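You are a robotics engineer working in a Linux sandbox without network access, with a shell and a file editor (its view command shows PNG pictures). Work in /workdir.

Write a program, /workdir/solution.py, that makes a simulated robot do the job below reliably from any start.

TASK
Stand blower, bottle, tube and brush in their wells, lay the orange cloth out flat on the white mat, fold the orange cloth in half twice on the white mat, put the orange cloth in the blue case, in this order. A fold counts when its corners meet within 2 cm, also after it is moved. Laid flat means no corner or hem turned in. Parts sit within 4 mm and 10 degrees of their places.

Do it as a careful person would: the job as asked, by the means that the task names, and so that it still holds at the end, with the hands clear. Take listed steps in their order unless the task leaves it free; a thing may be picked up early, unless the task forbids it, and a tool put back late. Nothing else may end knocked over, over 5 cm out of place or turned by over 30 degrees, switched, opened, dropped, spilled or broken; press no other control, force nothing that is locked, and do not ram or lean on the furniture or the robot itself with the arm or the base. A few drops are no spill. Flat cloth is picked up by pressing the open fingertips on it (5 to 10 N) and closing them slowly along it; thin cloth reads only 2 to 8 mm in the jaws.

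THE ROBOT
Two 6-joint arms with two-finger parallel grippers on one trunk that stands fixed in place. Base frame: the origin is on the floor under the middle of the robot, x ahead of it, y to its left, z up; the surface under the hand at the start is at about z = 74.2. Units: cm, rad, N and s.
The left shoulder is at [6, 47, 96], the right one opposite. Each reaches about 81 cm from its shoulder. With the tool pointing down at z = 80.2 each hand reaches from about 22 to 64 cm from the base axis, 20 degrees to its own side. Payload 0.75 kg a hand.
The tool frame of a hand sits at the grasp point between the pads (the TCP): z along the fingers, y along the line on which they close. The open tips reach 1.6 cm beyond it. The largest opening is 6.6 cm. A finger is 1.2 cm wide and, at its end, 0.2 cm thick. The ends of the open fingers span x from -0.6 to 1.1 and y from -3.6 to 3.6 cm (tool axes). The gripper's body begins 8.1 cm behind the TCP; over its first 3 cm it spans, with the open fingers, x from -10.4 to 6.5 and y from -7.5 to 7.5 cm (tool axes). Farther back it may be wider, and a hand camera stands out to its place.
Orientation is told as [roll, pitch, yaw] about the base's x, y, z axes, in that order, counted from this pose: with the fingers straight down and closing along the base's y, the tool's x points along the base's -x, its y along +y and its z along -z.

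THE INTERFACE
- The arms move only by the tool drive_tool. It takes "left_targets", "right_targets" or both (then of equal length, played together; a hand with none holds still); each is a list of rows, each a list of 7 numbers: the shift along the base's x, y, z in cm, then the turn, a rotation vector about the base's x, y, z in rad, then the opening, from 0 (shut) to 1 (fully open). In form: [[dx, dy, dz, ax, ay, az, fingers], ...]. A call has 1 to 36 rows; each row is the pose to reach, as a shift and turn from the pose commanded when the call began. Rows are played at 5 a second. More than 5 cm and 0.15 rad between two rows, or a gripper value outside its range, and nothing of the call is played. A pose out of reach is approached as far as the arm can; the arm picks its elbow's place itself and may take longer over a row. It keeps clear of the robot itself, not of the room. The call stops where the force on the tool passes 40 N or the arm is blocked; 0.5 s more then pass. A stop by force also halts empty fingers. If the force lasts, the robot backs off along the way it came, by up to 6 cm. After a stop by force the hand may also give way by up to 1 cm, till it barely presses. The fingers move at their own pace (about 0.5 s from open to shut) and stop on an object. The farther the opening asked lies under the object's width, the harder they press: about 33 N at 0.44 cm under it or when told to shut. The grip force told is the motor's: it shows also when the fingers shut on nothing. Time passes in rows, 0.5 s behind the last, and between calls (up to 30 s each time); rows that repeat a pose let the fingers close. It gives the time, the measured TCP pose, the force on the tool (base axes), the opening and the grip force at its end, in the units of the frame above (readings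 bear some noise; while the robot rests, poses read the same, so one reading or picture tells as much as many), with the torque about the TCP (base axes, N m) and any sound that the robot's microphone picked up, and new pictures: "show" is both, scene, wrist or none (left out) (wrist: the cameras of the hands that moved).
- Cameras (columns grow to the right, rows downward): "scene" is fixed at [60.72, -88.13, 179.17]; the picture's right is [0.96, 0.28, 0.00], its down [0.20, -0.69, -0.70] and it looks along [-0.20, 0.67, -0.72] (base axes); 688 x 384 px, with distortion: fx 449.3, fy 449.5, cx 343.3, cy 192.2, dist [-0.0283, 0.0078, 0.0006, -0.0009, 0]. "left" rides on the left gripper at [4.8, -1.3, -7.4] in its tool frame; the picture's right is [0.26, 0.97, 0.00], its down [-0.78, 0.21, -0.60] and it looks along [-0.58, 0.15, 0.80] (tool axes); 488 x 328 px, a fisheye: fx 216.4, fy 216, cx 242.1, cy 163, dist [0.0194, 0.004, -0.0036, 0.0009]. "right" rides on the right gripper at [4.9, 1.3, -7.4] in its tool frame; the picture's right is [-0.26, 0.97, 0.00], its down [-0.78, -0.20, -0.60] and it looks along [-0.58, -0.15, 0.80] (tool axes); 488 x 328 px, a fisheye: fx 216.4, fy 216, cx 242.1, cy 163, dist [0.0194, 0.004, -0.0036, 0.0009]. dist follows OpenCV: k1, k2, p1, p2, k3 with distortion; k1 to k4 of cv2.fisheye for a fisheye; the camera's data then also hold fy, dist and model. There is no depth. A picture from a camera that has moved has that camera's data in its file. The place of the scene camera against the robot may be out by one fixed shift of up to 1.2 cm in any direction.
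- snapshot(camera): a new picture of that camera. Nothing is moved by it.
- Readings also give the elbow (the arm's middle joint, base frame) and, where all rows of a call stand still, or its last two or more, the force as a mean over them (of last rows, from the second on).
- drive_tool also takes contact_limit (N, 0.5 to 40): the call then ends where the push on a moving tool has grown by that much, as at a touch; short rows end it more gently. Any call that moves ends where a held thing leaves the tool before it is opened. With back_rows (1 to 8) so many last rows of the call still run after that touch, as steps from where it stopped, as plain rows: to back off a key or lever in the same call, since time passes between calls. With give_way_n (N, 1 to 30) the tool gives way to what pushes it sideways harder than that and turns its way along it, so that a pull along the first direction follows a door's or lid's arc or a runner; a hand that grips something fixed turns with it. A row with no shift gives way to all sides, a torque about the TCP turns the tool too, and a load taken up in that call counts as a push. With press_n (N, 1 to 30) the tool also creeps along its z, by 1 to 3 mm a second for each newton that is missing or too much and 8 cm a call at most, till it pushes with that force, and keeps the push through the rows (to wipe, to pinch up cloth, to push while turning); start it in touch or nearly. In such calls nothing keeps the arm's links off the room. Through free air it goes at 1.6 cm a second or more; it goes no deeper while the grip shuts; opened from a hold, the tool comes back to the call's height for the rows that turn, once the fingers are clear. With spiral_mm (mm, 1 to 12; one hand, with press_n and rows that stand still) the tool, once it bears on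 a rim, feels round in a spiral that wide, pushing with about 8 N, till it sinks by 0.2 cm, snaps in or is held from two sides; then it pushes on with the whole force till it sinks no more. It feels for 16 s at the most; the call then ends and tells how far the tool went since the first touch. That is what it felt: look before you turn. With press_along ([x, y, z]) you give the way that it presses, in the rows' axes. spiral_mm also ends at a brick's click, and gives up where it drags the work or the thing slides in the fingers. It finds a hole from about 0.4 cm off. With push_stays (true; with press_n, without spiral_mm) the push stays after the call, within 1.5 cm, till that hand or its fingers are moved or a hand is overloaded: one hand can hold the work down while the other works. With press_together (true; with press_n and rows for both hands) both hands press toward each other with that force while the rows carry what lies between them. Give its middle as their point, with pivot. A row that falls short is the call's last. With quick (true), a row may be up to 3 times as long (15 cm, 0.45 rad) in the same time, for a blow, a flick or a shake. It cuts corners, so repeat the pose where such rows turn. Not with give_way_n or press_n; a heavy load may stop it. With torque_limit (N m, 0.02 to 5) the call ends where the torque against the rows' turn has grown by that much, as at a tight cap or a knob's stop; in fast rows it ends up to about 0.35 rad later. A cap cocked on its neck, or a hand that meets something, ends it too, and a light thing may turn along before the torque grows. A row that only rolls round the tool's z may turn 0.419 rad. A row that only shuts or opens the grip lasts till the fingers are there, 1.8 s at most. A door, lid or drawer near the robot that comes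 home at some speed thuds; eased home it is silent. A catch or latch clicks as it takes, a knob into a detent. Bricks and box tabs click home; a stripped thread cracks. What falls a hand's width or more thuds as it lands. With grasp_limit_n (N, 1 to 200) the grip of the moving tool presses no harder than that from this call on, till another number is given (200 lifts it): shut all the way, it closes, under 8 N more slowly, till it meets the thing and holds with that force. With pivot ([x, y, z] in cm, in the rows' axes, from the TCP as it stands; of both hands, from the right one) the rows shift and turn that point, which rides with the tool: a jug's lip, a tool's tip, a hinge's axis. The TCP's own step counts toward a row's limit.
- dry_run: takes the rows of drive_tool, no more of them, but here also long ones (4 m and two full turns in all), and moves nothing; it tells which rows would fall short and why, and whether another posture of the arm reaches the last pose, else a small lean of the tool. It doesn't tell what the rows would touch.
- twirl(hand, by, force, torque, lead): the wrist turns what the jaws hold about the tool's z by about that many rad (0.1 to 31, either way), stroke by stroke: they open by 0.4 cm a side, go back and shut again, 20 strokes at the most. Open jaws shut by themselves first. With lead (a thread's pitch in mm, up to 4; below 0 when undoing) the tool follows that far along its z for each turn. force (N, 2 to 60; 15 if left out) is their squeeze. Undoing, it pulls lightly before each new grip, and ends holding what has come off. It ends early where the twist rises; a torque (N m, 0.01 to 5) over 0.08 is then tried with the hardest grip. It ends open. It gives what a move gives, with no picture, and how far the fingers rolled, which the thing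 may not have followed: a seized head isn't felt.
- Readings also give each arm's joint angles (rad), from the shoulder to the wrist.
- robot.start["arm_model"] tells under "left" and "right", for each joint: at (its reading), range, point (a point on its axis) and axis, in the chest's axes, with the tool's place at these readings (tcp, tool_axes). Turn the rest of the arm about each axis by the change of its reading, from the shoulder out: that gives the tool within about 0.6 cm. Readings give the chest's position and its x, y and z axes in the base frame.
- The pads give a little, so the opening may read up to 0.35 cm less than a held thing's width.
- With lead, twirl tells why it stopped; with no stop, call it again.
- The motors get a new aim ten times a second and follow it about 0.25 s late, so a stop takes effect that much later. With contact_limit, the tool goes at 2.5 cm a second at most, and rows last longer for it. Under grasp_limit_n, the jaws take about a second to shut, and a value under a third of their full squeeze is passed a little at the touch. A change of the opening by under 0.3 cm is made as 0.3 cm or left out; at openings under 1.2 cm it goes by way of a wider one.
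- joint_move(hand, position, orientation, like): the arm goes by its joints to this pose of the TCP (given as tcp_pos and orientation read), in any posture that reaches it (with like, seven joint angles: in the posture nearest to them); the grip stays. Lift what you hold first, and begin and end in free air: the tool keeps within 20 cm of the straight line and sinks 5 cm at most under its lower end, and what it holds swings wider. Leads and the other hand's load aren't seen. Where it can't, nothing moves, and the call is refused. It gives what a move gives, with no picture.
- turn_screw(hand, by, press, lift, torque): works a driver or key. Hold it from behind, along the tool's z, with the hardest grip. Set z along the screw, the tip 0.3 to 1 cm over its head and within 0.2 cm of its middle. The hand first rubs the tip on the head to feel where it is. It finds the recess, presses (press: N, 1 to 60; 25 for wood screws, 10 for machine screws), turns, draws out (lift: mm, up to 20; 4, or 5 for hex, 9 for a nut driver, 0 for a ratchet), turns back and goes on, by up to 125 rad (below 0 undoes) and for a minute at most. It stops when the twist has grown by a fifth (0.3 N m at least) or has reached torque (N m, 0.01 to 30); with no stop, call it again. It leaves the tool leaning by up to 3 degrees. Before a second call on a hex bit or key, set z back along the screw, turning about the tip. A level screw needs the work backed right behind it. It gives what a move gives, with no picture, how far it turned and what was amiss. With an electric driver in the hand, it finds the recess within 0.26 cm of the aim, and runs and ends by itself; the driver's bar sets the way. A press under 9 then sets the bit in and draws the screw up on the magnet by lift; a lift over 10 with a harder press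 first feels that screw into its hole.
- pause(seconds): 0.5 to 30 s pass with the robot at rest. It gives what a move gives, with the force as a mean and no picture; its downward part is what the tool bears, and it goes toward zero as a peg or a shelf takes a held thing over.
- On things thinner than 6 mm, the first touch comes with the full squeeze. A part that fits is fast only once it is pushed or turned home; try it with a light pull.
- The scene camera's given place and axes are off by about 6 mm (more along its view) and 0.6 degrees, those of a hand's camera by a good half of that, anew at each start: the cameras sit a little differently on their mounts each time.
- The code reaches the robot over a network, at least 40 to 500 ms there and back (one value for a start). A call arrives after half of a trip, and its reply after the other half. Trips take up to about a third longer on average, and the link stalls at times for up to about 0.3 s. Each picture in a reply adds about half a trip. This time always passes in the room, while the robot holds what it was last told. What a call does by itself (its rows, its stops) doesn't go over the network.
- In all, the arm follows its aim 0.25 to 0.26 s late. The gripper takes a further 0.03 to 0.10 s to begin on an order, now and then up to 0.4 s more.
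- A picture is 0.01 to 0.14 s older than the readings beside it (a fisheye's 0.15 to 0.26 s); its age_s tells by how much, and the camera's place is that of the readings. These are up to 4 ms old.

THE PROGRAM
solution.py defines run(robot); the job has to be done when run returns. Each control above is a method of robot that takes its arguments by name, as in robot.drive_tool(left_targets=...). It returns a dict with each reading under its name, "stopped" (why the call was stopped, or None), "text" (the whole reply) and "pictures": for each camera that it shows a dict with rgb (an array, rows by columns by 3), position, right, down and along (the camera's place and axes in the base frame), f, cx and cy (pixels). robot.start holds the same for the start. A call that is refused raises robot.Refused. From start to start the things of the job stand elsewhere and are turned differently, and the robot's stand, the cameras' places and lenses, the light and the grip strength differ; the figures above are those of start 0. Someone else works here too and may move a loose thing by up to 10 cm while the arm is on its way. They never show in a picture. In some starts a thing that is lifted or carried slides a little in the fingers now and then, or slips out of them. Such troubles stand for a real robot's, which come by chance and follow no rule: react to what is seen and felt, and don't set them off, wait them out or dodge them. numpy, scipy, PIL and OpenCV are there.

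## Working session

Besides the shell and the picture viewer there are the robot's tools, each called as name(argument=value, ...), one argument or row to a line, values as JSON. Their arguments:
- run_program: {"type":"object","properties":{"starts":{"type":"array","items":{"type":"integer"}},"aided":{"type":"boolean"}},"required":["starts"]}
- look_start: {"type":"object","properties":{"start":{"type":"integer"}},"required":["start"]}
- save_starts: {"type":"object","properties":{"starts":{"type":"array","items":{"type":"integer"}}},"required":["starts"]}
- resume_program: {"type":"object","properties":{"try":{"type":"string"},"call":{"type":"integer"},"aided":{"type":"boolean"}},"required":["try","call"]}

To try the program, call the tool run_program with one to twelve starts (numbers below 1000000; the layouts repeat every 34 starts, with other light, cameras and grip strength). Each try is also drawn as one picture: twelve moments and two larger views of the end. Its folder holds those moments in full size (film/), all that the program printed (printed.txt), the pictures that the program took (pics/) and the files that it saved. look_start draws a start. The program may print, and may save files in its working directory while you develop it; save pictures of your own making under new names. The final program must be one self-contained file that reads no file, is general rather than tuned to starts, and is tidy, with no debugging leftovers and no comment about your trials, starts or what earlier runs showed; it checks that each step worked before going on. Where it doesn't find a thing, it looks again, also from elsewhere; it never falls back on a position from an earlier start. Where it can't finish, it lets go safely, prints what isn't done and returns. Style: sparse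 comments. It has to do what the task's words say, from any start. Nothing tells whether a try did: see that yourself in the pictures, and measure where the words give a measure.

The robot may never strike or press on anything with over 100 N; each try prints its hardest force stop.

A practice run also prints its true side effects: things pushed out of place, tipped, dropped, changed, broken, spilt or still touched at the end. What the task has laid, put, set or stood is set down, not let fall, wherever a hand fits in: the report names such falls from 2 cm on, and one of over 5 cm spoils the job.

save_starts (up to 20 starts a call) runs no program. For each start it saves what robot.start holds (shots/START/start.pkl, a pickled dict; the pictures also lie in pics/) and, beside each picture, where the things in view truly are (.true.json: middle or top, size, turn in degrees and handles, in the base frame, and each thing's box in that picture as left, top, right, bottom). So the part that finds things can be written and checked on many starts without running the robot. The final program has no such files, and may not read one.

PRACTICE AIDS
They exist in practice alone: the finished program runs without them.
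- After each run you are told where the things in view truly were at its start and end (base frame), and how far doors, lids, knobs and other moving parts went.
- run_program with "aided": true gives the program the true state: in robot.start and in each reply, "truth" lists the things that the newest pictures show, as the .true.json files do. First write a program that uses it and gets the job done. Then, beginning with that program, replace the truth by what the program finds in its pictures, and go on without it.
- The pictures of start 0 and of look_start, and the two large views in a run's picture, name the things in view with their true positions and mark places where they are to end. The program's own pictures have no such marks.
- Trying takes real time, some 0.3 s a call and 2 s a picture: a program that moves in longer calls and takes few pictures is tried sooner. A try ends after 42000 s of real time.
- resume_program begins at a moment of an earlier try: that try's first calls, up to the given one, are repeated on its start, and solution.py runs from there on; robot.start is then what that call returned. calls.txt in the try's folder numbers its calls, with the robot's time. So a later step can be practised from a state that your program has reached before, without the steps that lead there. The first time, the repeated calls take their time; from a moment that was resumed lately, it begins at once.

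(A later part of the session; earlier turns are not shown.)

```bash
cd /workdir && cat src/f_cloth.py src/e_outline.py
```

```text
# ---------------------------------------------------------------- handling cloth

FOREARM = 30.3
HAND_BALLS = np.array([(-8, 0, -11, 2.5), (-4, 0, -11, 2.5), (4.5, 0, -9, 2.5), (0, 5, -10.5, 2.5), (0, -5, -10.5, 2.5),
                       (0, 0, -12, 3.5), (0, 0, -18, 4), (0, 0, -4.5, 2.5), (0, 0, -1, 1.5)])


def arms_gap(poses):
    """How near the two hands come to each other, or to the other's forearm."""
    balls = []
    for arm, (p, R) in poses.items():
        wrist = p + R @ TIP - HAND_LENGTH * R[:, 2]
        out = wrist - arm.shoulder
        elbow = wrist - out / 2 + np.sqrt(max(FOREARM**2 - out @ out / 4, 0)) * unit(np.cross(out, np.cross(UP, out)))
        balls.append(np.r_[np.c_[p + HAND_BALLS[:, :3] @ R.T, HAND_BALLS[:, 3]], np.linspace([*wrist, 4.5], [*elbow, 4.5], 9)])
    a, b = balls
    return np.min(norm(a[:, None, :3] - b[:, :3]) - a[:, 3:] - b[:, 3])


class Grip:
    """Where the open fingertips come down on the cloth, the bearing on which they close, and how they shift meanwhile."""

    def __init__(self, point, closing, width, drift=np.zeros(3), lean=np.zeros(3), slope=0.0):
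        self.point, self.closing, self.width = at_height(point, MAT_Z), closing, width
        self.drift, self.lean, self.slope = drift, lean, slope
        self.pose = None


class ClothHands(ItemHands):
    """Looks at the cloth, pinches it and lets go of it."""

    def __init__(self, robot):
        super().__init__(robot)
        self.cloth_at = self.outline = None
        self.misses = 0
        self.wary = True

    def cloth_views(self, centre, height, dip):
        """Pictures from two sides, by both hands where both get there."""
        poses = {arm: self.viewpoint(arm, centre, height, -arm.side * np.pi / 2 - bearing(centre - arm.shoulder), 0.7, dip)
                 for arm in self.arms if abs(centre[1]) < 22}
        if poses and None not in poses.values() and arms_gap(poses) > 2:
            self.move({arm: [arm.raised(arm.pose, 86 - arm.pose[0][2]), pose] for arm, pose in poses.items()},
                      dict.fromkeys(poses, 1.0), step=3.5, rest=2)
            return [self.look(arm) for arm in self.arms]
        arm = min(self.arms, key=lambda arm: norm(centre - arm.shoulder))
        return [view for swing in (0.6, -0.6) if (view := self.look_at(arm, centre, height - 5, swing + dip - 0.37))]

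    def see_cloth(self, height=37.0):
        places = [self.cloth_at] + [self.mat.point(x, y) for x, y in ((-8, 35), (0, 0), (12, 35), (-5, -30))]
        for centre in [place for place in places if place is not None]:
            try:
                outline = Outline(self.cloth_views(centre, height, 0.37), centre)
                if norm((outline.centre - centre)[:2]) > 9:
                    outline = Outline(self.cloth_views(outline.centre, height, 0.37), outline.centre)
                if not outline.whole:
                    outline = Outline(outline.views + self.cloth_views(outline.centre, height, 0.62), outline.centre)
            except Lost:
                continue
            self.cloth_at, self.outline = outline.centre, outline
            note(self, outline)  #D
            return outline
        raise Trouble("the cloth is nowhere to be seen")

    def can_take(self, arm, grip):
        pose = grip.pose = (arm.level_hand if grip.width else arm.hand)(grip.point, grip.closing, grip.lean)
        return (bool(pose) and self.room(pose) > 1 and hand_gap(pose, grip.width, self.obstacles()) > 0.5
                and arm.reaches(pose, (pose[0] + 5 * UP, pose[1])))

    def bear_down(self, rows, press=4, **options):
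        """Plays rows of (shift, opening) while the fingertips press on the table."""
        targets = {arm.name + "_targets": [[*map(float, shift), 0.0, 0.0, 0.0, float(grip)] for shift, grip in steps]
                   for arm, steps in rows.items()}
        for arm, steps in rows.items():
            arm.grip = steps[-1][1]
        return self.call("drive_tool", **targets, press_n=press, press_along=[0, 0, -1], **options)["stopped"]

    def land(self, arms, press=4):
        for _ in range(5):
            before = {arm: arm.tip[2] for arm in arms}
            self.bear_down({arm: [(np.zeros(3), arm.grip)] * 4 for arm in arms}, press)
            if all(before[arm] - arm.tip[2] < 0.04 or arm.force[2] > press + 1.5 for arm in arms):
                break

    def hover(self, grips):
        """Brings the hands over their grips and sees whether the cloth is still there."""
        if len(grips) == 1:
            self.take_turn(*grips)
        goals = {arm: arm.raised(grip.pose, 10) for arm, grip in grips.items()}
        ways = [arm.sweep(arm.pose, goal, np.linspace(0.1, 0.9, 9)) for arm, goal in goals.items()]
        if len(grips) == 2 and min(arms_gap(dict(zip(goals, poses))) for poses in zip(*ways)) < 1.5:
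            self.park(*grips)
            self.move({arm: [(arm.shoulder + (aside := rot(0.4 * arm.side * UP)) @ (p - arm.shoulder) + 5 * UP, aside @ R)]
                       for arm, (p, R) in goals.items()}, step=3)
        self.move({arm: [goal] for arm, goal in goals.items()}, dict.fromkeys(grips, 1.0), step=3)
        self.wary = not (self.wary and any(self.outline.moved_in(self.look(arm)) for arm in grips))
        if not self.wary:
            raise Lost("the cloth is not where it was")

    def touch_down(self, grips, press):
        """Presses the fingertips, both bearing alike, on the cloth."""
        tips = {arm: grip.point + abs(grip.slope) * grip.width / 2 * UP for arm, grip in grips.items()}
        axes = {arm: rot(grip.slope * heading(grip.closing - np.pi / 2)) @ grip.pose[1] for arm, grip in grips.items()}

        def above(height):
            return {arm: [(tips[arm] + height * UP - axes[arm] @ TIP, axes[arm])] for arm in grips}

        for _ in range(3):
            self.move(above(2.5), {arm: grip.width / FULL_OPEN for arm, grip in grips.items()}, step=2)
            self.move(above(0.5), step=1.2)
            self.land(grips, press)
            miss = {arm: at_height(arm.tip - grip.point, 0.0) for arm, grip in grips.items()}
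            log("  down", *[np.r_[miss[a][:2], slope(a), a.tip[2], a.force[2]] for a in grips])  #D
            tilt = {arm: (arm.slope - grip.slope) * (grip.width > 0) for arm, grip in grips.items()}
            if all(abs(tilt[arm]) < 0.014 + 0.15 * abs(grip.slope) and norm(miss[arm]) < (0.4 if grip.width else 1.0) for arm, grip in grips.items()):
                return
            for arm in grips:
                tips[arm] = tips[arm] - 0.8 * miss[arm]
                axes[arm] = rot(0.8 * tilt[arm] * np.cross(UP, axes[arm][:, 1])) @ axes[arm]

    def pinch(self, grips, press=4, squeeze=15, thickness=0.07):
        self.touch_down(grips, press)
        shares = np.r_[np.linspace(0, 1, 7)[1:], 1, 1]
        for _ in range(4):
            gaps = {arm: arm.opening * (arm.opening > 1.2) for arm in grips}
            stopped = self.bear_down({arm: [(s * gaps[arm] / grip.width * grip.drift, (1 - s) * gaps[arm] / FULL_OPEN) for s in shares]
                                      for arm, grip in grips.items()}, press, grasp_limit_n=squeeze)
            log("  closing", stopped, [(a.opening, self.reading[a.name + "_grasp_force"]) for a in grips])  #D
            if not stopped:
                break
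        self.call("pause", seconds=1.0)
        rel(self, "  pinched")  #D
        if any(arm.opening < thickness for arm in grips):
            self.misses += 1
            self.unpinch(grips)
            raise Lost("the cloth did not come between the fingers")

    def unpinch(self, grips):
        """Opens the fingers on the table, so that they draw the pinched place smooth again."""
        self.land(grips, 3)
        shares = np.r_[np.linspace(0, 1, 7)[1:], 1]
        rows = {}
        for arm, grip in grips.items():
            back = -rot(UP * (arm.closing - grip.closing)) @ grip.drift
            rows[arm] = [(s * back, s * grip.width / FULL_OPEN) for s in shares]
        self.bear_down(rows, 3, grasp_limit_n=200)
        self.lift_off(grips)

    def lift_off(self, arms):
        self.move({arm: [(arm.pose[0] + 1.5 * UP, arm.pose[1]), arm.raised(arm.pose, 6)] for arm in arms}, step=1.5)

    def release(self, sweeps, leans=None):
        """Opens a little and smooths the pinched place down along each hand's sweep."""
        self.fingers(dict.fromkeys(sweeps, 0.3), grasp_limit_n=200)
        self.trace({arm: [(arm.tip + sweep + rise * UP, arm.closing) for rise in (0, 7)] for arm, sweep in sweeps.items()},
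                   step=1.0, leans=leans)

    def draw(self, routes, **options):
        """Moves hands that hold cloth."""
        stopped = self.trace(routes, **options)
        if stopped or any(arm.opening < 0.04 for arm in routes):
            log("  draw", stopped, [a.opening for a in routes])  #D
            raise Lost("the cloth has slipped")

    def drop_safely(self):
        """Lays down on the mat whatever cloth is still in a hand."""
        holding = [arm for arm in self.arms if arm.grip == 0 and arm.opening > 0.04]
        empty = [arm for arm in self.arms if arm not in holding]
        if empty:
            self.park(*empty)
            self.fingers(dict.fromkeys(empty, 1.0), grasp_limit_n=200)
        if holding:
            middle = np.mean([arm.tip for arm in holding], 0)
            high = max(middle[2], MAT_Z + 14)
            for x, y in ((-8, 2), (-2, 8), (0, 14)):
                place = self.mat.point(x, y * sum(arm.side for arm in holding), 1.5)
                stations = at_height(middle, high), at_height(place, high), place
                with contextlib.suppress(OutOfReach):
                    self.trace({arm: [(arm.tip + station - middle, arm.closing) for station in stations] for arm in holding})
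                    break
            else:
                self.move({arm: [(at_height(arm.pose[0], high), arm.pose[1])]
                           + [arm.radial_hand(self.mat.point(-5, 12 * arm.side, z)) for z in (14, 1.5)] for arm in holding})
            self.fingers(dict.fromkeys(holding, 0.6), grasp_limit_n=200)
            self.lift_off(holding)
            self.cloth_at = self.mat.point(-4, 0)


# ---------------------------------------------------------------- spreading the cloth

# a swing that throws the hanging cloth out behind the hands: how far they are short of their goal, and how high
SWING = (19, 31.5), (31, 31.5), (20, 25), (15, 15), (11, 11), (6, 7)
RAISING = (8, 0), (20, 0.3), (28, 0.65), (33, 1)


class Hang:
    """Where both hands are while the cloth hangs between them, to be laid down away from the robot (way 1) or towards it (-1)."""

    def __init__(self, mat, grips, turns, way):
        self.mat, self.grips, self.turns, self.way = mat, grips, turns, way
        left, right = (grip.point + grip.drift for grip in grips.values())
        self.first, self.half = (left + right) / 2, norm(left - right) / 2 - 0.5
        self.skew, self.aside = wrap(bearing(left - right) - np.pi / 2 - mat.yaw), 0.0

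    def at(self, x, z, share=1.0):
        """Each hand's point and closing, this share of the way from the grips to a hem held at x across the mat."""
        centre = at_height(self.first + share * (self.mat.point(x, self.aside) - self.first), MAT_Z + z)
        across = heading(self.mat.yaw + np.pi / 2 + (1 - share) * self.skew)
        places = {}
        for arm, grip in self.grips.items():
            inset = 1.3 + (grip.width - 0.6) * np.cos(grip.closing + self.turns[arm] - self.mat.yaw) ** 2
            places[arm] = (centre + arm.side * self.half * across - share * self.way * inset * self.mat.R[:, 0],
                           grip.closing + share * self.turns[arm])
        return places

    def poses(self, *place):
        return {arm: arm.hand(*hold) for arm, hold in self.at(*place).items()}

    def keep_off(self, balls, end):
        """Shifts the lay to the left till the right hand stays clear of these balls."""
        arm = [*self.grips][1]
        for self.aside in np.arange(0, 8, 0.5):
            holds = [(self.at(end - back * self.way, z)[arm], out) for back, z, out in ((11, 9, 0), (6, 6, 0), (0, 0, 3))]
            if all(hand_gap(arm.hand(point - out * self.mat.R[:, 1], closing), 4.0, balls) > 0 for (point, closing), out in holds):
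                return

    def gap(self):
        return min(arms_gap({arm: grip.pose for arm, grip in self.grips.items()}), arms_gap(self.poses(-16, 0)) - 4 * (self.half > 10.5),
                   *[arms_gap(self.poses(0, z, share)) for z, share in RAISING])


class Spreader(ClothHands):
    """Hangs the cloth by its likeliest corners and lays it down, again and again, till it lies flat."""

    def __init__(self, robot):
        super().__init__(robot)
        self.stale = 0  # how often a nearly flat cloth has been laid again without being turned
        self.strokes = np.zeros(4)

    def corner_grips(self, arm, outline, vertex, toward):
        """Ways to pinch a vertex. Cloth rises in a fold when the fingers close along a hem; on the bias it only shrinks."""
        width = 3.6 + 0.7 * (self.misses % 3)
        grips = []
        for way in sorted(vertex.ways, key=lambda way: -way @ toward, reverse=self.misses % 2 == 1):
            inward = np.cross(UP, way) * np.sign(cross(vertex.outward, way))
            point = vertex.point + (width / 2 + 0.7 + 1.3 / np.tan(np.clip(vertex.angle, 0.7, 1.8))) * way + 1.3 * inward
            grips += [Grip(point, bearing(way) + flip, width, width / 2 * way) for flip in (0, np.pi)]
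        for skew in np.arange(1, 13) * np.pi / 6 + np.pi / 3:
            grips.append(Grip(vertex.point - 3.4 * vertex.outward, bearing(vertex.outward) + skew, 5.2))
        for rank, grip in enumerate(grips):
            grip.rank = min(rank // 2, 3)
            if outline.depth(grip.point)[0] > 0.6 and self.case.gap(grip.point) > 4 and self.can_take(arm, grip):
                yield grip

    @staticmethod
    def twist(arm, point, closing):
        return wrap(closing - np.pi / 2 - bearing(point - arm.shoulder))

    def turns_freely(self, arm, grip, stations):
        """Whether the wrist can follow to these (point, turn)."""
        start = self.twist(arm, grip.point, grip.closing) + bearing(grip.point - arm.shoulder)
        return all(abs(start + turn - bearing(point - arm.shoulder)) < 2.65 for point, turn in [(grip.point, 0)] + stations)

    def drape(self, outline, vertex):
        """The left hand hangs the cloth by one corner and draws it out across the mat; gives whether it could."""
        arm = self.left
        end = next((p for y in np.arange(-11, 10) if norm(((p := self.mat.point(-6, y)) - arm.shoulder)[:2]) < 66), self.mat.point(-6, 10))
        start = self.mat.point(-6, min(self.mat.local(end)[1] + 55, 47))
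        turn = wrap(self.mat.yaw - np.pi / 2 - bearing(vertex.outward))
        for grip, turn in itertools.product(self.corner_grips(arm, outline, vertex, -vertex.outward), (turn, turn - 2 * np.pi * np.sign(turn))):
< truncated lines 273-299 >
..., 15)]
            options.append([grip for grip in self.corner_grips(arm, outline, vertex, arm.side * line) if self.turns_freely(arm, grip, stations)][:4])
        hangs = [Hang(self.mat, dict(zip(self.arms, grips)), turns, way) for grips in itertools.product(*options)]
        return min([hang for hang in hangs if hang.gap() > 1.5], default=None,
                   key=lambda hang: sum(grip.rank for grip in hang.grips.values()) - 0.1 * min(hang.gap(), 8))

    def lay(self, hang, taut):
        """Swings the cloth out and lays it down. The hands come down inwards, which keeps the held corners from turning
        under, and then open on the mat while they draw the hem straight."""
        def along(*places, **options):
            self.draw({arm: [hang.at(*place)[arm] for place in places] for arm in self.arms}, **options)

        grips, way, across = hang.grips, hang.way, self.mat.R[:, 1]
        self.hover(grips)
        self.pinch(grips)
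        self.cloth_at = self.mat.centre
        along(*[(0, z, share) for z, share in RAISING])
        while hang.half < 17 and not taut:
            hang.half += 0.6
            along((0, 33), step=0.5)
            reached, pull = (self.left.tip - self.right.tip) @ across / 2, (self.right.force - self.left.force) @ across / 2
            log("   pull", hang.half, reached, pull)  #D
            if pull > 9 or (pull > 3 and reached < hang.half - 0.25):
                hang.half = reached - 0.5
                break
        near, far = max(STAND_X + 4.5 - self.mat.centre[0], -28), min(66.5 - self.mat.centre[0], FAR_WALL - 9)
        end = min(15, far - 1) if way > 0 else -16
        hang.keep_off(self.obstacles(), end)
        along((end - 7 * way, 31.5), rest=4)
        swing = [hang.poses(np.clip(end - back * way, near, far), z) for back, z in SWING]
        self.follow({arm: [poses[arm] for poses in swing] for arm in grips}, rest=0, quick=True)
        along((end - 2 * way, 4), (end, 2.8))
        hang.half -= np.clip((arms_gap(hang.poses(end, 0)) - 1) / 2, 0, 2)
        along((end, 0.6), step=0.8)
        self.land(grips, 2)
        self.bear_down({arm: [(5 * share * arm.side * across, min(1, 1.5 * share) * grip.width / FULL_OPEN)
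                              for share in np.r_[np.linspace(0.1, 1, 10), 1]] for arm, grip in grips.items()}, 2, grasp_limit_n=200)
        self.lift_off(grips)

    def haul(self, outline):
        """Lifts the cloth by any place that a hand can take and brings it to the mat."""
        inside = outline.grid.xy[::14, ::14][outline.mask[::14, ::14]]
        places = sorted(at_height(inside, MAT_Z), key=lambda place: norm(place - outline.centre))
        for place, arm, swing in itertools.product(places, self.arms, (0, 0.7, -0.7, 1.4, -1.4)):
            grip = Grip(place, bearing(place - arm.shoulder) + np.pi / 2 + swing, 5.0)
            if outline.depth(place)[0] > 2 and self.can_take(arm, grip) and hand_gap(grip.pose, grip.width, self.case.spheres()) > 0.5:
                log("haul", arm.name, place)  #D
                self.hover({arm: grip})
                self.pinch({arm: grip}, press=7)
                self.draw({arm: [(place + 32 * UP, grip.closing)]})
                return self.drop_safely()
        raise Trouble("the cloth is out of reach")

    def stroke_starts(self, arm, corner, outward, inward):
        """Where the shut fingers can come down near a corner to draw it outward along a hem."""
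        for inset, roll in itertools.product((1.0, 2.2, 3.5, 5.0), (0, np.pi / 2, -np.pi / 2)):
            closing = bearing(corner - arm.shoulder) + np.pi / 2 + roll
            start, end = (Grip(corner + inset * inward - back * outward, closing, 0.0) for back in (3.5, 1.0))
            if self.can_take(arm, start) and self.can_take(arm, end):
                start.pose = max(start.pose, end.pose, key=lambda pose: pose[1][2, 2])
                yield start

    def short_hem(self, outline):
        """The side that most needs drawing straight, or None."""
        dents = outline.dents()[0]
        need = SIDE - outline.sides() + np.maximum(dents, np.roll(dents, -1)) / 2 - self.strokes
        return np.argmax(need + [0, 0.5, 0, 0.5] * (need > 1.1)) if need.max() > 1.1 else None

    def smooth(self, outline):
        """Both hands press on the ends of a hem that lies short, draw it straight and brush its corners down."""
        side, corners = self.short_hem(outline), outline.quad()
        self.strokes[side] += 1
        ends = dict(zip(self.arms, corners[list(((0, 1), (2, 1), (2, 3), (3, 0))[side])]))
        middle = sum(ends.values()) / 2
        ways, inward = {arm: unit(end - middle) for arm, end in ends.items()}, unit(corners.mean(0) - middle)
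        pairs = itertools.product(*[self.stroke_starts(arm, end, ways[arm], inward) for arm, end in ends.items()])
        grips = next((dict(zip(ends, pair)) for pair in pairs if arms_gap({arm: grip.pose for arm, grip in zip(ends, pair)}) > 2), None)
        log("  stroke", side, grips and [((g.point - middle) @ inward, np.arccos(-g.pose[1][2, 2])) for g in grips.values()])  #D
        if not grips:
            self.strokes[side] = 9
            return
        self.hover(grips)
        self.touch_down(grips, 2)
        run = (SIDE - outline.sides()[side]) / 2 + 1.3
        self.bear_down({arm: [(share * run * ways[arm], 0.0) for share in np.r_[np.linspace(0.2, 1, 5), 1, 1]] for arm in grips}, 4)
        tell(self, "drawn")  #D
        self.trace({arm: [(arm.tip + 0.6 * UP, arm.closing)] for arm in grips})
        offs = {arm: Grip(end + (run + 1) * ways[arm] - inward, arm.closing, 0.0) for arm, end in ends.items()}
        if all(self.can_take(arm, off) for arm, off in offs.items()):
            self.trace({arm: [(at_height(point, MAT_Z + 0.4), arm.closing) for point in (arm.tip, off.point)] for arm, off in offs.items()}, step=1.0)
            tell(self, "brushed")  #D
        self.lift_off(grips)

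    def pair_score(self, outline, a, b):
        """How much is to be gained by holding two vertices, and whether they are seen to be the ends of a straight hem."""
        line = b.point - a.point
        apart = norm(line)
        in_line = min(max(way @ line for way in a.ways), -min(way @ line for way in b.ways)) > 0.96 * apart
        hem = in_line and abs(apart - SIDE) < 2
        depths = cross(unit(line), outline.grid.xy[outline.mask] - a.point[:2])
        beyond = np.mean(depths > 0)
        score = (a.score + 0.15) * (b.score + 0.15) * np.exp(-abs(apart - SIDE) / 15 - min(beyond, 1 - beyond) / 0.25)
        if hem:
            # the swing opens what is turned in at the far end, but not along the sides
            filled = np.sum(np.abs(depths) < 24) * outline.grid.step**2 / (24 * SIDE)
            score *= 3 + 6 * min(filled, 1) ** 10
        if apart > SIDE + 2 and outline.area > 380:
            score *= 0.25
        if abs(line @ self.mat.R[:, 1]) > 0.7 * apart:
            score *= 0.3**self.stale
        return score * (1 if beyond > 0.5 else 2), hem

    def spread_once(self, outline):
        self.strokes = np.zeros(4)
        couples = [(a, b) for a, b in itertools.permutations(outline.vertices, 2) if norm(a.point - b.point) > 15 and outline.area > 260]
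        for (score, hem), a, b in sorted([(self.pair_score(outline, a, b), a, b) for a, b in couples], key=lambda option: -option[0][0]):
            hang = self.lay_plan(outline, a, b)
            if hang:
                log("lay", outline.vertices.index(a), outline.vertices.index(b), score, hem, [g.rank for g in hang.grips.values()], hang.skew, hang.way, self.stale)  #D
                if self.stale == 3:
                    hang.way = -hang.way
                self.lay(hang, hem)
                self.stale = (self.stale + 1) % 4 if outline.area > 650 and abs(hang.skew) < 0.8 else 0
                return
        vertices = outline.vertices if self.case.gap(outline.centre) > 0 else []
        for vertex in sorted(vertices, key=lambda v: -(v.score + 0.2) * norm(v.point - outline.centre) ** 2):
            if self.drape(outline, vertex):
                return
        self.haul(outline)


# ---------------------------------------------------------------- seeing cloth

SIDE = 29.8
# after no, one and two folds: least and most area, shortest and longest sides, deepest dent
SHAPES = ((805, 920, (27.5, 31.5), 1.1),
          (390, 470, ([13.2, 28, 13.2, 28], [15.9, 31, 15.9, 31]), 1.3),
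          (180, 245, (12.8, 16.1), 1.5))


def is_orange(rgb):
    red, green, blue = np.moveaxis(rgb, -1, 0)
    clipped = red > 238
    return np.maximum(red - green, clipped * (green - blue)) > 0.085 * (rgb.sum(-1) + 20)


class Vertex:
    """A place where the outline turns sharply; it may be a corner of the cloth or only the end of a fold."""

    def __init__(self, outline, index):
        self.index = index
        self.point = outline.at(index)
        self.ways, self.runs, lines, bends = [], [], [], []
        for sense in (1, -1):
            points = outline.at(index + sense * np.arange(3, 14))
            way = np.linalg.svd(points - points.mean(0))[2][0]
            way *= np.sign(way @ (points[-1] - points[0]))
            self.ways.append(way)
            lines.append(points.mean(0))
            bends.append(np.abs(cross(way, points - points.mean(0))).max())
            self.runs.append(outline.straight_run(index, sense))
        self.angle = np.arccos(np.clip(self.ways[0] @ self.ways[1], -1, 1))
        self.outward = -unit(self.ways[0] + self.ways[1])
        tip = lines[0] + self.ways[0] * cross(lines[1] - lines[0], self.ways[1]) / (cross(*self.ways) + 1e-6)
        self.blunt, self.bend = norm(tip - self.point), max(bends)
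        self.score = np.exp(-((self.angle - np.pi / 2) / 0.3) ** 2 - (self.blunt / 0.8) ** 2 - (self.bend / 0.25) ** 2)


class Outline:
    """The outline of the cloth on the table, counterclockwise, as some pictures agree on it."""

    STEP = 0.25

    def __init__(self, views, centre):
        self.views = views
        self.grid = Grid(centre, 42, 0.14)
        cloth, bare = np.any([self.cover(view) for view in views], 0)
        mask = cv2.morphologyEx((cloth & ~bare).astype(np.uint8), cv2.MORPH_CLOSE, np.ones((3, 3)))
        contours = cv2.findContours(mask, cv2.RETR_EXTERNAL, cv2.CHAIN_APPROX_NONE)[0]
        self.area = max(map(cv2.contourArea, contours), default=0) * self.grid.step**2
        if self.area < 50:
            raise Lost("the cloth is not in sight")
        contour = max(contours, key=cv2.contourArea)
        self.mask = cv2.drawContours(np.zeros_like(mask), [contour], -1, 1, -1) > 0
        self.centre = at_height(self.grid.xy[self.mask].mean(0), MAT_Z)
        self.whole = np.sum(ndimage.binary_dilation(self.mask, iterations=2) & ~cloth & ~bare) < 25
        points = ndimage.gaussian_filter1d(self.grid.origin + self.grid.step * contour[:, 0, ::-1], 1.2, axis=0, mode="wrap")
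        if cross(points, np.roll(points, -1, 0)).sum() < 0:
            points = points[::-1]
        length = np.r_[0, np.cumsum(norm(np.diff(points, axis=0)))]
        self.points = at_height(np.c_[[np.interp(np.arange(0, length[-1], self.STEP), length, c) for c in points.T]].T, MAT_Z)
        ahead, behind = (unit(np.roll(self.points, shift, 0) - self.points) for shift in (-7, 7))
        sharpness = np.where(cross(ahead, behind) > 0, (ahead * behind).sum(1), -1)
        peaks = (sharpness > -0.8) & (sharpness == ndimage.maximum_filter1d(sharpness, 13, mode="wrap"))
        self.vertices = [Vertex(self, index) for index in np.flatnonzero(peaks)]

    def cover(self, view):
        """Where the picture shows cloth, and where it shows that there is none."""
        rgb = self.grid.draw(view, view.colours(), MAT_Z + 0.1)
        orange = is_orange(rgb)
        return orange, ~orange & ((rgb.max(-1) > 85) | (greenness(rgb) > 0.06))

    def moved_in(self, view):
        return np.sum(ndimage.binary_erosion(self.mask, iterations=9) & self.cover(view)[1]) * self.grid.step**2 > 14

    def at(self, index):
        return self.points[index % len(self.points)]

    def straight_run(self, index, sense):
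        """For how many steps from this point on the outline stays about straight."""
        points = self.at(index + sense * np.arange(int(SIDE / self.STEP) + 4))
        for count in range(8, len(points), 2):
            chord = points[count] - points[0]
            if np.abs(cross(unit(chord), points[:count] - points[0])).max() > 0.3 + 0.03 * norm(chord):
                break
        return count - 2

    def depth(self, points):
        """How far points lie inside the outline."""
        contour = self.points[:, :2].astype(np.float32)
        return np.array([cv2.pointPolygonTest(contour, (float(x), float(y)), True) for x, y, _ in np.atleast_2d(points)])

    def quad(self, yaw=0.0):
        """Where straight lines fitted to the four sides meet, counterclockwise from the near right."""
        corners = at_height(cv2.boxPoints(cv2.minAreaRect(self.points[:, :2].astype(np.float32))), MAT_Z)
        middle = corners.mean(0)
        corners = np.array(sorted(corners, key=lambda corner: wrap(bearing(corner - middle) - yaw)))
        for _ in range(2):
            lines = []
            for a, b in zip(corners, np.roll(corners, -1, 0)):
                share, inside = (self.points - a) @ (b - a) / norm(b - a) ** 2, cross(unit(b - a), self.points - a)
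                near = self.points[(np.abs(share - 0.5) < 0.42) & (inside < 4)]
                if len(near) < 8:
                    return corners
                fit = cv2.fitLine(near[:, :2].astype(np.float32), cv2.DIST_L1, 0, 0.01, 0.01).ravel()
                lines.append((at_height(fit[2:], MAT_Z), at_height(fit[:2], 0.0)))
            corners = np.array([p + u * cross(q - p, v) / (cross(u, v) + 1e-6) for (p, u), (q, v) in zip(lines[-1:] + lines, lines)])
        return corners

    def sides(self):
        """The lengths of the right, far, left and near side."""
        return norm(np.roll(self.quad(), -1, 0) - self.quad())

    def yaw(self):
        near_right, far_right, far_left, near_left = self.quad()
        return bearing(far_right + far_left - near_right - near_left)

    def dents(self):
        """How far the outline falls short of its four corners, and of its sides at the most."""
        corners = self.quad()
        along = np.vstack([np.linspace(a, b, 21)[2:-2] for a, b in zip(corners, np.roll(corners, -1, 0))])
        return -self.depth(corners), -self.depth(along).min()

    def is_folded(self, times):
        """Whether this is the outline of the whole cloth, a half or a quarter of it, with nothing turned in or standing out."""
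        least, most, (short, long), dent = SHAPES[times]
        sides, (corners, along) = self.sides(), self.dents()
        return (self.whole and least < self.area < most and corners.max() < dent and along < dent + 0.3
                and np.all(sides > short) and np.all(sides < long))
```

```bash
cd /workdir && sed -n 1,420p src/a_core.py
```

```text
"""Packs a cleaning kit: four items into their wells, then a cloth, spread and folded twice, into the case."""
import contextlib
import copy
import itertools

import cv2
import numpy as np
from scipy import ndimage, optimize
from scipy.spatial.transform import Rotation

TABLE_Z, MAT_Z = 74.0, 74.2
MAT_HALF = 19.5
NEAR_EDGE, FAR_WALL, SIDE_WALL = -23.5, 31.5, 61.5  # the table's bounds, from the middle of the mat
STAND_X, STAND_Z = 18.0, 83.4  # the front edge of the plate that carries the arms
UP = np.array([0.0, 0.0, 1.0])
TOOL_DOWN = np.diag([-1.0, 1.0, -1.0])
JOINTS = [0, 1, 3, 4, 5, 6]
FULL_OPEN = 6.6
HAND_LENGTH, EASY_REACH = 21.6, 57.5
TIP = np.array([0.26, 0.0, 1.6])


class Trouble(Exception):
    """A step that cannot be done."""


class OutOfReach(Trouble):
    pass


# ---------------------------------------------------------------- geometry

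def rot(vector):
    return cv2.Rodrigues(np.asarray(vector, float))[0]


def rotvec(matrix):
    return Rotation.from_matrix(matrix).as_rotvec()


def orthonormal(matrix):
    u, _, v = np.linalg.svd(np.asarray(matrix, float))
    return u @ v


def norm(v):
    return np.linalg.norm(v, axis=-1)


def unit(v):
    v = np.asarray(v, float)
    return v / (norm(v)[..., None] + 1e-12)


def at_height(xy, z):
    xy = np.asarray(xy, float)
    return np.concatenate([xy[..., :2], np.broadcast_to(z, xy.shape[:-1])[..., None]], -1)


def heading(angle):
    return np.array([np.cos(angle), np.sin(angle), 0.0])


def bearing(v):
    return np.arctan2(v[1], v[0])


def cross(a, b):
    return a[..., 0] * b[..., 1] - a[..., 1] * b[..., 0]


def wrap(angle, period=2 * np.pi):
    return (angle + period / 2) % period - period / 2


def attitude(yaw, tilt=0.0, roll=0.0):
    """Fingers down, swung by tilt towards the bearing yaw, then rolled about their own axis."""
    return rot(UP * yaw) @ rot([0, -tilt, 0]) @ rot(UP * roll) @ TOOL_DOWN


def sample(image, uv):
    uv = np.asarray(uv, np.float32)
    flat = uv.reshape(-1, 1, 2) if uv.ndim != 3 else uv
    out = cv2.remap(image, flat, None, cv2.INTER_LINEAR, borderValue=(np.nan,) * 4)
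    return out.reshape(uv.shape[:-1] + image.shape[2:])


def peak(profile, score=None):
    """Sub-sample place and height of each row's maximum."""
    score = np.nan_to_num(profile if score is None else score)
    rows = np.arange(len(profile))
    j = np.clip(score.argmax(1), 1, profile.shape[1] - 2)
    a, b, c = (np.nan_to_num(profile[rows, j + k]) for k in (-1, 0, 1))
    shift = np.clip(0.5 * (a - c) / np.minimum(a - 2 * b + c, -1e-6), -1, 1)
    return j + shift, np.where((b >= a) & (b >= c), score[rows, j], 0)


# ---------------------------------------------------------------- cameras

BLACK, WHITE, GREEN, TEAL, YELLOW, ORANGE, RED, BLUE = range(8)
# each colour as it is lit plainly, with a sheen, and in shade
PALETTE = np.array([[(32, 32, 32)] * 3, [(130, 130, 130)] * 3, [(82, 116, 95), (82, 116, 95), (40, 58, 46)],
                    [(35, 105, 102), (110, 152, 150), (32, 58, 56)], [(137, 115, 29), (190, 172, 100), (70, 58, 18)],
                    [(165, 88, 38), (190, 125, 85), (80, 42, 18)], [(100, 38, 32), (150, 90, 84), (55, 24, 21)],
                    [(70, 105, 155), (110, 135, 170), (25, 45, 75)]], np.float32)


def tint(rgb):
    level = rgb.mean(-1, keepdims=True)
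    return np.concatenate([(rgb - level) / (3 * level + 12), 0.08 * np.log(np.clip(level, 32, 130))], -1)


def likeness(rgb):
    """How much each pixel is of each colour of the palette."""
    tints = tint(PALETTE).reshape(-1, 4)
    score = (tint(rgb) @ tints.T - 0.5 * norm(tints) ** 2) / 0.03**2
    score = np.exp(score.reshape(rgb.shape[:-1] + PALETTE.shape[:2]).max(-1) - score.max(-1, keepdims=True))
    return score / score.sum(-1, keepdims=True)


class View:
    """A picture with the pose of its camera."""

    def __init__(self, picture):
        self.rgb = picture["rgb"]
        self.p = np.array(picture["position"], float)
        self.R = orthonormal(np.array([picture["right"], picture["down"], picture["along"]]).T)
        self.f = np.array([picture["f"], picture.get("fy", picture["f"])])
        self.c = np.array([picture["cx"], picture["cy"]])
        self.dist = np.r_[picture.get("dist", []), np.zeros(5)]
        self.fisheye = picture.get("model") == "fisheye"
        self.white = np.ones(3)
        self.hidden = None

    def placed(self, p, R):
        view = copy.copy(self)
        view.p, view.R = p, R
        return view

    def project(self, points):
        X = (np.asarray(points, float) - self.p) @ self.R
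        k = self.dist
        if self.fisheye:
            r = np.hypot(X[..., 0], X[..., 1]) + 1e-9
            t = np.minimum(np.arctan2(r, X[..., 2]), 1.6)
            bent = t * (1 + t**2 * (k[0] + t**2 * (k[1] + t**2 * (k[2] + t**2 * k[3]))))
            return X[..., :2] * (bent / r)[..., None] * self.f + self.c
        depth = np.maximum(X[..., 2], 1.0)
        x, y = np.clip(X[..., 0] / depth, -2, 2), np.clip(X[..., 1] / depth, -2, 2)
        r2 = x * x + y * y
        s = 1 + r2 * (k[0] + r2 * (k[1] + r2 * k[4]))
        return np.stack([x * s + 2 * k[2] * x * y + k[3] * (r2 + 2 * x * x),
                         y * s + k[2] * (r2 + 2 * y * y) + 2 * k[3] * x * y], -1) * self.f + self.c

    def rays(self, uv):
        m = (np.asarray(uv, float) - self.c) / self.f
        k = self.dist
        if self.fisheye:
            t = r = norm(m) + 1e-9
            for _ in range(5):
                t = r / (1 + t**2 * (k[0] + t**2 * (k[1] + t**2 * (k[2] + t**2 * k[3]))))
            return np.concatenate([m * (np.sin(t) / r)[..., None], np.cos(t)[..., None]], -1) @ self.R.T
        x, y = m[..., 0], m[..., 1]
        for _ in range(5):
            r2 = x * x + y * y
            s = 1 + r2 * (k[0] + r2 * (k[1] + r2 * k[4]))
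            x, y = ((m[..., 0] - 2 * k[2] * x * y - k[3] * (r2 + 2 * x * x)) / s,
                    (m[..., 1] - k[2] * (r2 + 2 * y * y) - 2 * k[3] * x * y) / s)
        return unit(np.stack([x, y, np.ones_like(x)], -1)) @ self.R.T

    def on_plane(self, uv, z):
        ray = self.rays(uv)
        return self.p + ray * ((z - self.p[2]) / np.minimum(ray[..., 2], -1e-3))[..., None]

    def colours(self, blur=0.7):
        rgb = cv2.GaussianBlur(self.rgb.astype(np.float32), (0, 0), blur) / self.white.astype(np.float32)
        if self.hidden is not None:
            rgb[self.hidden] = np.nan
        return rgb

    def across(self, points, tangents, reach):
        """Pixel strips that cross an outline from its left to its right."""
        uv = self.project(points)
        t = unit(self.project(points + 0.02 * unit(tangents)) - uv)
        normal = np.c_[-t[:, 1], t[:, 0]]
        steps = np.arange(-reach, reach + 0.1, 0.5)
        return uv, normal, steps, uv[:, None] + normal[:, None] * steps[None, :, None]

    def edges(self, points, outward, colours, reach):
        """Looks near these points for where their colours end; gives which were found, the pixels and normals."""
        uv, normal, steps, strips = self.across(points, np.cross(outward, points - self.p), reach + 4)
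        rgb = sample(self.colours(0.5), strips)
        change = norm(rgb[:, 10:-6] - rgb[:, 6:-10])
        ends = (change > 7) & (change >= ndimage.maximum_filter1d(change, 3))
        if colours is not None:
            inner, outer = rgb[:, 4:-12] + 4, rgb[:, 12:-4] + 4
            brighter = np.log(inner.mean(-1) / outer.mean(-1)) * np.where(colours == BLACK, -1, 1)[:, None]
            richer = ((tint(inner) - tint(outer))[..., :3] * unit(tint(PALETTE[colours, :1])[..., :3])).sum(-1)
            ends &= np.where(colours[:, None] <= WHITE, brighter > 0.12, richer > 0.02)
        j, height = peak(change, np.where(ends, np.sqrt(change) * (1 - 0.05 * np.abs(steps[8:-8])), 0))
        return height > 0, uv + normal * (steps[8] + 0.5 * j)[:, None], normal


def greenness(rgb):
    return (rgb[..., 1] - rgb[..., 0]) / (rgb.sum(-1) + 20)


class Grid:
    """A top view of a level plane; rows run along x and columns along y."""

    def __init__(self, centre, half, step):
        half = np.broadcast_to(half, 2)
        self.step = step
        self.origin = np.asarray(centre[:2], float) - half
        self.shape = tuple(int(round(2 * h / step)) + 1 for h in half)
        self.xy = self.origin + step * np.stack(np.indices(self.shape), -1)

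    def draw(self, view, image, z):
        return sample(image, view.project(at_height(self.xy, z)))

    def cell(self, xy):
        return (np.asarray(xy)[..., :2] - self.origin) / self.step


# ---------------------------------------------------------------- the mat as a landmark

class Mat:
    def __init__(self, centre, yaw):
        self.centre, self.yaw = at_height(centre, MAT_Z), yaw
        self.R = rot(UP * yaw)
        along = np.arange(-17, 17.1)
        sides = [heading(yaw + k * np.pi / 2) for k in range(4)]
        self.edge = np.vstack([self.centre + MAT_HALF * n + np.outer(along, np.cross(n, UP)) for n in sides])
        self.tangent = np.repeat([np.cross(n, UP) for n in sides], len(along), 0)

    def point(self, x, y, z=0.0):
        return self.centre + self.R @ np.array([x, y, z], float)

    def local(self, points):
        return (at_height(points, MAT_Z) - self.centre) @ self.R[:, :2]

    def ground(self, points):
        return np.where(np.abs(self.local(points)).max(-1) < MAT_HALF, MAT_Z, TABLE_Z)

    def on_table(self, points, margin=0.0):
        x, y = np.moveaxis(self.local(points), -1, 0)
        return (x > NEAR_EDGE + margin) & (x < FAR_WALL - margin) & (np.abs(y) < SIDE_WALL - margin)

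    @classmethod
    def find(cls, views):
        """The best match of a white square in a green surround, or None."""
        grid = Grid((48, 0), (50, 60), 0.5)
        evidence = np.zeros((2,) + grid.shape, np.float32)
        for view in views:
            top = np.nan_to_num(grid.draw(view, view.colours(), MAT_Z))
            green = (greenness(top) > 0.075) & (top[..., 1] > top[..., 2])
            white = ~green & (top.min(-1) > 0.7 * top.max(-1)) & (top.min(-1) > 0.62 * np.percentile(top.min(-1), 95))
            evidence += np.array([white, green]) * (1.0 if view.fisheye else 2.0)
        offsets = Grid((0, 0), 30, 0.5).xy
        best = (0.0, None, None)
        for yaw in np.radians(np.arange(-44, 46, 2)):
            reach = np.abs(offsets @ rot(UP * yaw)[:2, :2]).max(-1)
            inner = ((reach > MAT_HALF - 4) & (reach < MAT_HALF)).astype(np.float32)
            outer = ((reach > MAT_HALF) & (reach < MAT_HALF + 3)).astype(np.float32)
            sums = [cv2.filter2D(evidence[0] - evidence[1], -1, k / k.sum(), borderType=cv2.BORDER_CONSTANT)
                    for k in (inner, -outer)]
            score = np.minimum(sums[0], -sums[1]) + 0.5 * (sums[0] - sums[1])
            i = np.unravel_index(score.argmax(), score.shape)
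            if score[i] > best[0]:
                best = (score[i], grid.xy[i], yaw)
        return cls(best[1], best[2]) if best[0] > 0.5 else None

    def edges_in(self, view, reach):
        """Edge points of the mat, the pixels where they show, and the edge normals there."""
        uv, normal, steps, strips = view.across(self.edge, self.tangent, reach + 4)
        rgb = sample(view.colours(), strips)
        red, green = rgb[..., 0], greenness(rgb)
        fits = ((green[:, :-12] - green[:, 12:] > 0.05) & (green[:, :-12] > 0.07) & (np.abs(green[:, 12:]) < 0.07)
                & (red[:, 12:] > 1.5 * red[:, :-12]) & (red[:, :-12] > 15) & (rgb[:, :-12, 1] > rgb[:, :-12, 2]))
        rise = red[:, 8:-4] - red[:, 4:-8]
        j, height = peak(rise, np.where(fits, rise, 0))
        found = height > 8
        return self.edge[found], (uv + normal * (steps[6] + 0.5 * j)[:, None])[found], normal[found]

    def white_in(self, view):
        inside = self.centre + 0.85 * (self.edge - self.centre)
        rgb = sample(view.rgb.astype(np.float32), view.project(inside))
        rgb = rgb[(rgb.min(-1) > 70) & (rgb.min(-1) > 0.7 * rgb.max(-1)) & (rgb.max(-1) < 250)]
        return rgb / rgb.mean(-1, keepdims=True)


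def finger_outline():
    """Points and tangents on the outline of the open fingertips, in tool axes."""
    runs = (([-0.22, 3.33, 1.59], [0.74, 3.33, 1.59], np.linspace(0.25, 0.75, 6), -1),
            ([-0.22, 3.33, 1.59], [-0.574, 3.425, 0.59], np.linspace(0.3, 3, 10), 1),
            ([0.74, 3.586, 1.59], [0.947, 4.005, 0.59], np.linspace(0.3, 2.5, 10), -1))
    points, tangents = [], []
    for side in (-1, 1):
        for a, b, steps, sense in runs:
            a, b = np.multiply(a, [1, side, 1]), np.multiply(b, [1, side, 1])
            points += [a + (b - a) * t for t in steps]
            tangents += [(b - a) * sense * side] * len(steps)
    return np.array(points), np.array(tangents)


# ---------------------------------------------------------------- one arm

class Arm:
    """Kinematics, calibration and motion of one arm. Poses are true TCP poses unless named nominal."""

    # joint zeros, base shift, base tilt, link lengths, camera shift, camera turn, tool shift
    PRIOR = np.r_[0.04, 0.015, 0.015, [0.04] * 3, 2.0, 2.0, 0.6, [0.01] * 2, [0.2] * 2, [0.5] * 3, [0.006] * 3, [0.05] * 3]
    FRICTION = np.array([2.0, 19.5, 5.5, 2.0, 3.5, 1.0]) / 1000

    def __init__(self, rig, name):
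        self.rig, self.name = rig, name
        self.side = 1 if name == "left" else -1
        start = rig.reading
        model = start["arm_model"][name]
        chest, axes = np.array(start["chest position"]), orthonormal(np.array(start["chest axes"]).T)
        self.q0 = np.array(model["at"])[JOINTS]
        self.limits = np.array(model["range"])[JOINTS]
        self.points = chest + np.array(model["point"])[JOINTS] @ axes.T
        self.axes = unit(np.array(model["axis"])[JOINTS]) @ axes.T
        self.p0, self.R0 = chest + axes @ model["tcp"], axes @ orthonormal(np.array(model["tool_axes"]).T)
        self.shoulder = self.points[1]
        self.errors = np.zeros(len(self.PRIOR))
        self.play = np.zeros(6)
        self.grip = 1.0
        self.white = np.ones(3)
        self.hidden = None
        self.mount = None
        self.sightings = []
        self.finger_edges = None

    # -- model

    @property
    def q(self):
        return np.array(self.rig.reading[self.name + "_joint angles"])[JOINTS]

    @property
    def opening(self):
        return self.rig.reading[self.name + "_opening"]

    @property
    def pose(self):
        return self.forward(self.q)[:2]

    @property
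    def tip(self):
        p, R = self.pose
        return p + R @ TIP

    @property
    def closing(self):
        return bearing(self.pose[1][:, 1])

    @property
    def slope(self):
        return self.pose[1][2, 1]

    @property
    def force(self):
        return np.array(self.rig.reading[self.name + "_contact_force"])

    def forward(self, q, errors=None):
        """TCP, tool axes, and the points and axes of the joints."""
        e = self.errors if errors is None else errors
        R = rot([e[9], e[10], 0])
        t = self.shoulder - R @ self.shoulder + e[6:9]
        points, axes = np.empty((6, 3)), np.empty((6, 3))
        for i in range(6):
            if i in (2, 3):
                t = t + R @ unit(self.points[i] - self.points[i - 1]) * e[9 + i]
            points[i], axes[i] = R @ self.points[i] + t, R @ self.axes[i]
            R = R @ rot(self.axes[i] * (q[i] + e[i] - self.q0[i]))
            t = points[i] - R @ self.points[i]
        return R @ (self.p0 + self.R0 @ e[19:22]) + t, R @ self.R0, points, axes

    def nominal(self, q):
        return self.forward(q, np.zeros_like(self.errors))[:2]

    def inverse(self, p, R, q=None, slack=False):
        """Joint readings for a pose, well inside the joints' ranges, or None; with slack, near enough will do."""
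        if q is None:
            yaw = bearing(p - 20 * R[:, 2] - self.shoulder)
            roll = rotvec(attitude(yaw).T @ R)[2]
            q = np.array([-self.side * yaw, 0.3, 1.3, 0, 1.2, roll * np.sign(self.axes[5] @ self.R0[:, 2])])
        low, high = self.limits[:, 0] + 0.08, self.limits[:, 1] - 0.08
        low[2] = 0.3 if slack else 0.45
        for _ in range(25):
            now, turn, points, axes = self.forward(q)
            miss = np.r_[p - now, 20 * rotvec(R @ turn.T)]
            if np.abs(miss).max() < 0.005:
                return q
            J = np.vstack([np.cross(axes, now - points).T, 20 * axes.T])
            step = np.linalg.solve(J.T @ J + 0.05 * np.eye(6), J.T @ miss)
            q = np.clip(q + step * min(1, 0.5 / np.abs(step).max()), low, high)
        return q if slack and np.abs(miss).max() < 1.5 else None

    def leaning(self, tip, closing, leans):
        """The first of these leans (level vectors, rad) that leaves the arm an easy reach, else the best."""
        tilts = norm(leans)[:, None]
        along = unit(leans) * np.sin(tilts) - UP * np.cos(tilts)
        wrist = tip - HAND_LENGTH * along - self.shoulder - self.errors[6:9]
        reach = norm(wrist) + 0.25 * np.maximum(0.0, -wrist[:, 2])
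        best = np.argmin(np.maximum(reach, EASY_REACH))
        z = along[best]
        y = unit(np.cross(z, heading(closing + np.pi / 2)))
        R = np.array([np.cross(y, z), y, z]).T
        return (tip - R @ TIP, R), reach[best]

    def hand(self, tip, closing, lean=np.zeros(3)):
        """A pose with the fingertips at tip and tool y along the bearing closing, leaning out as far as the reach needs."""
        outward = heading(bearing(tip - self.shoulder))
        return self.leaning(tip, closing, lean + np.outer(np.linspace(0, 1.3, 200), outward))[0]

    def radial_hand(self, tip):
        return self.hand(tip, bearing(tip - self.shoulder) + np.pi / 2)
```

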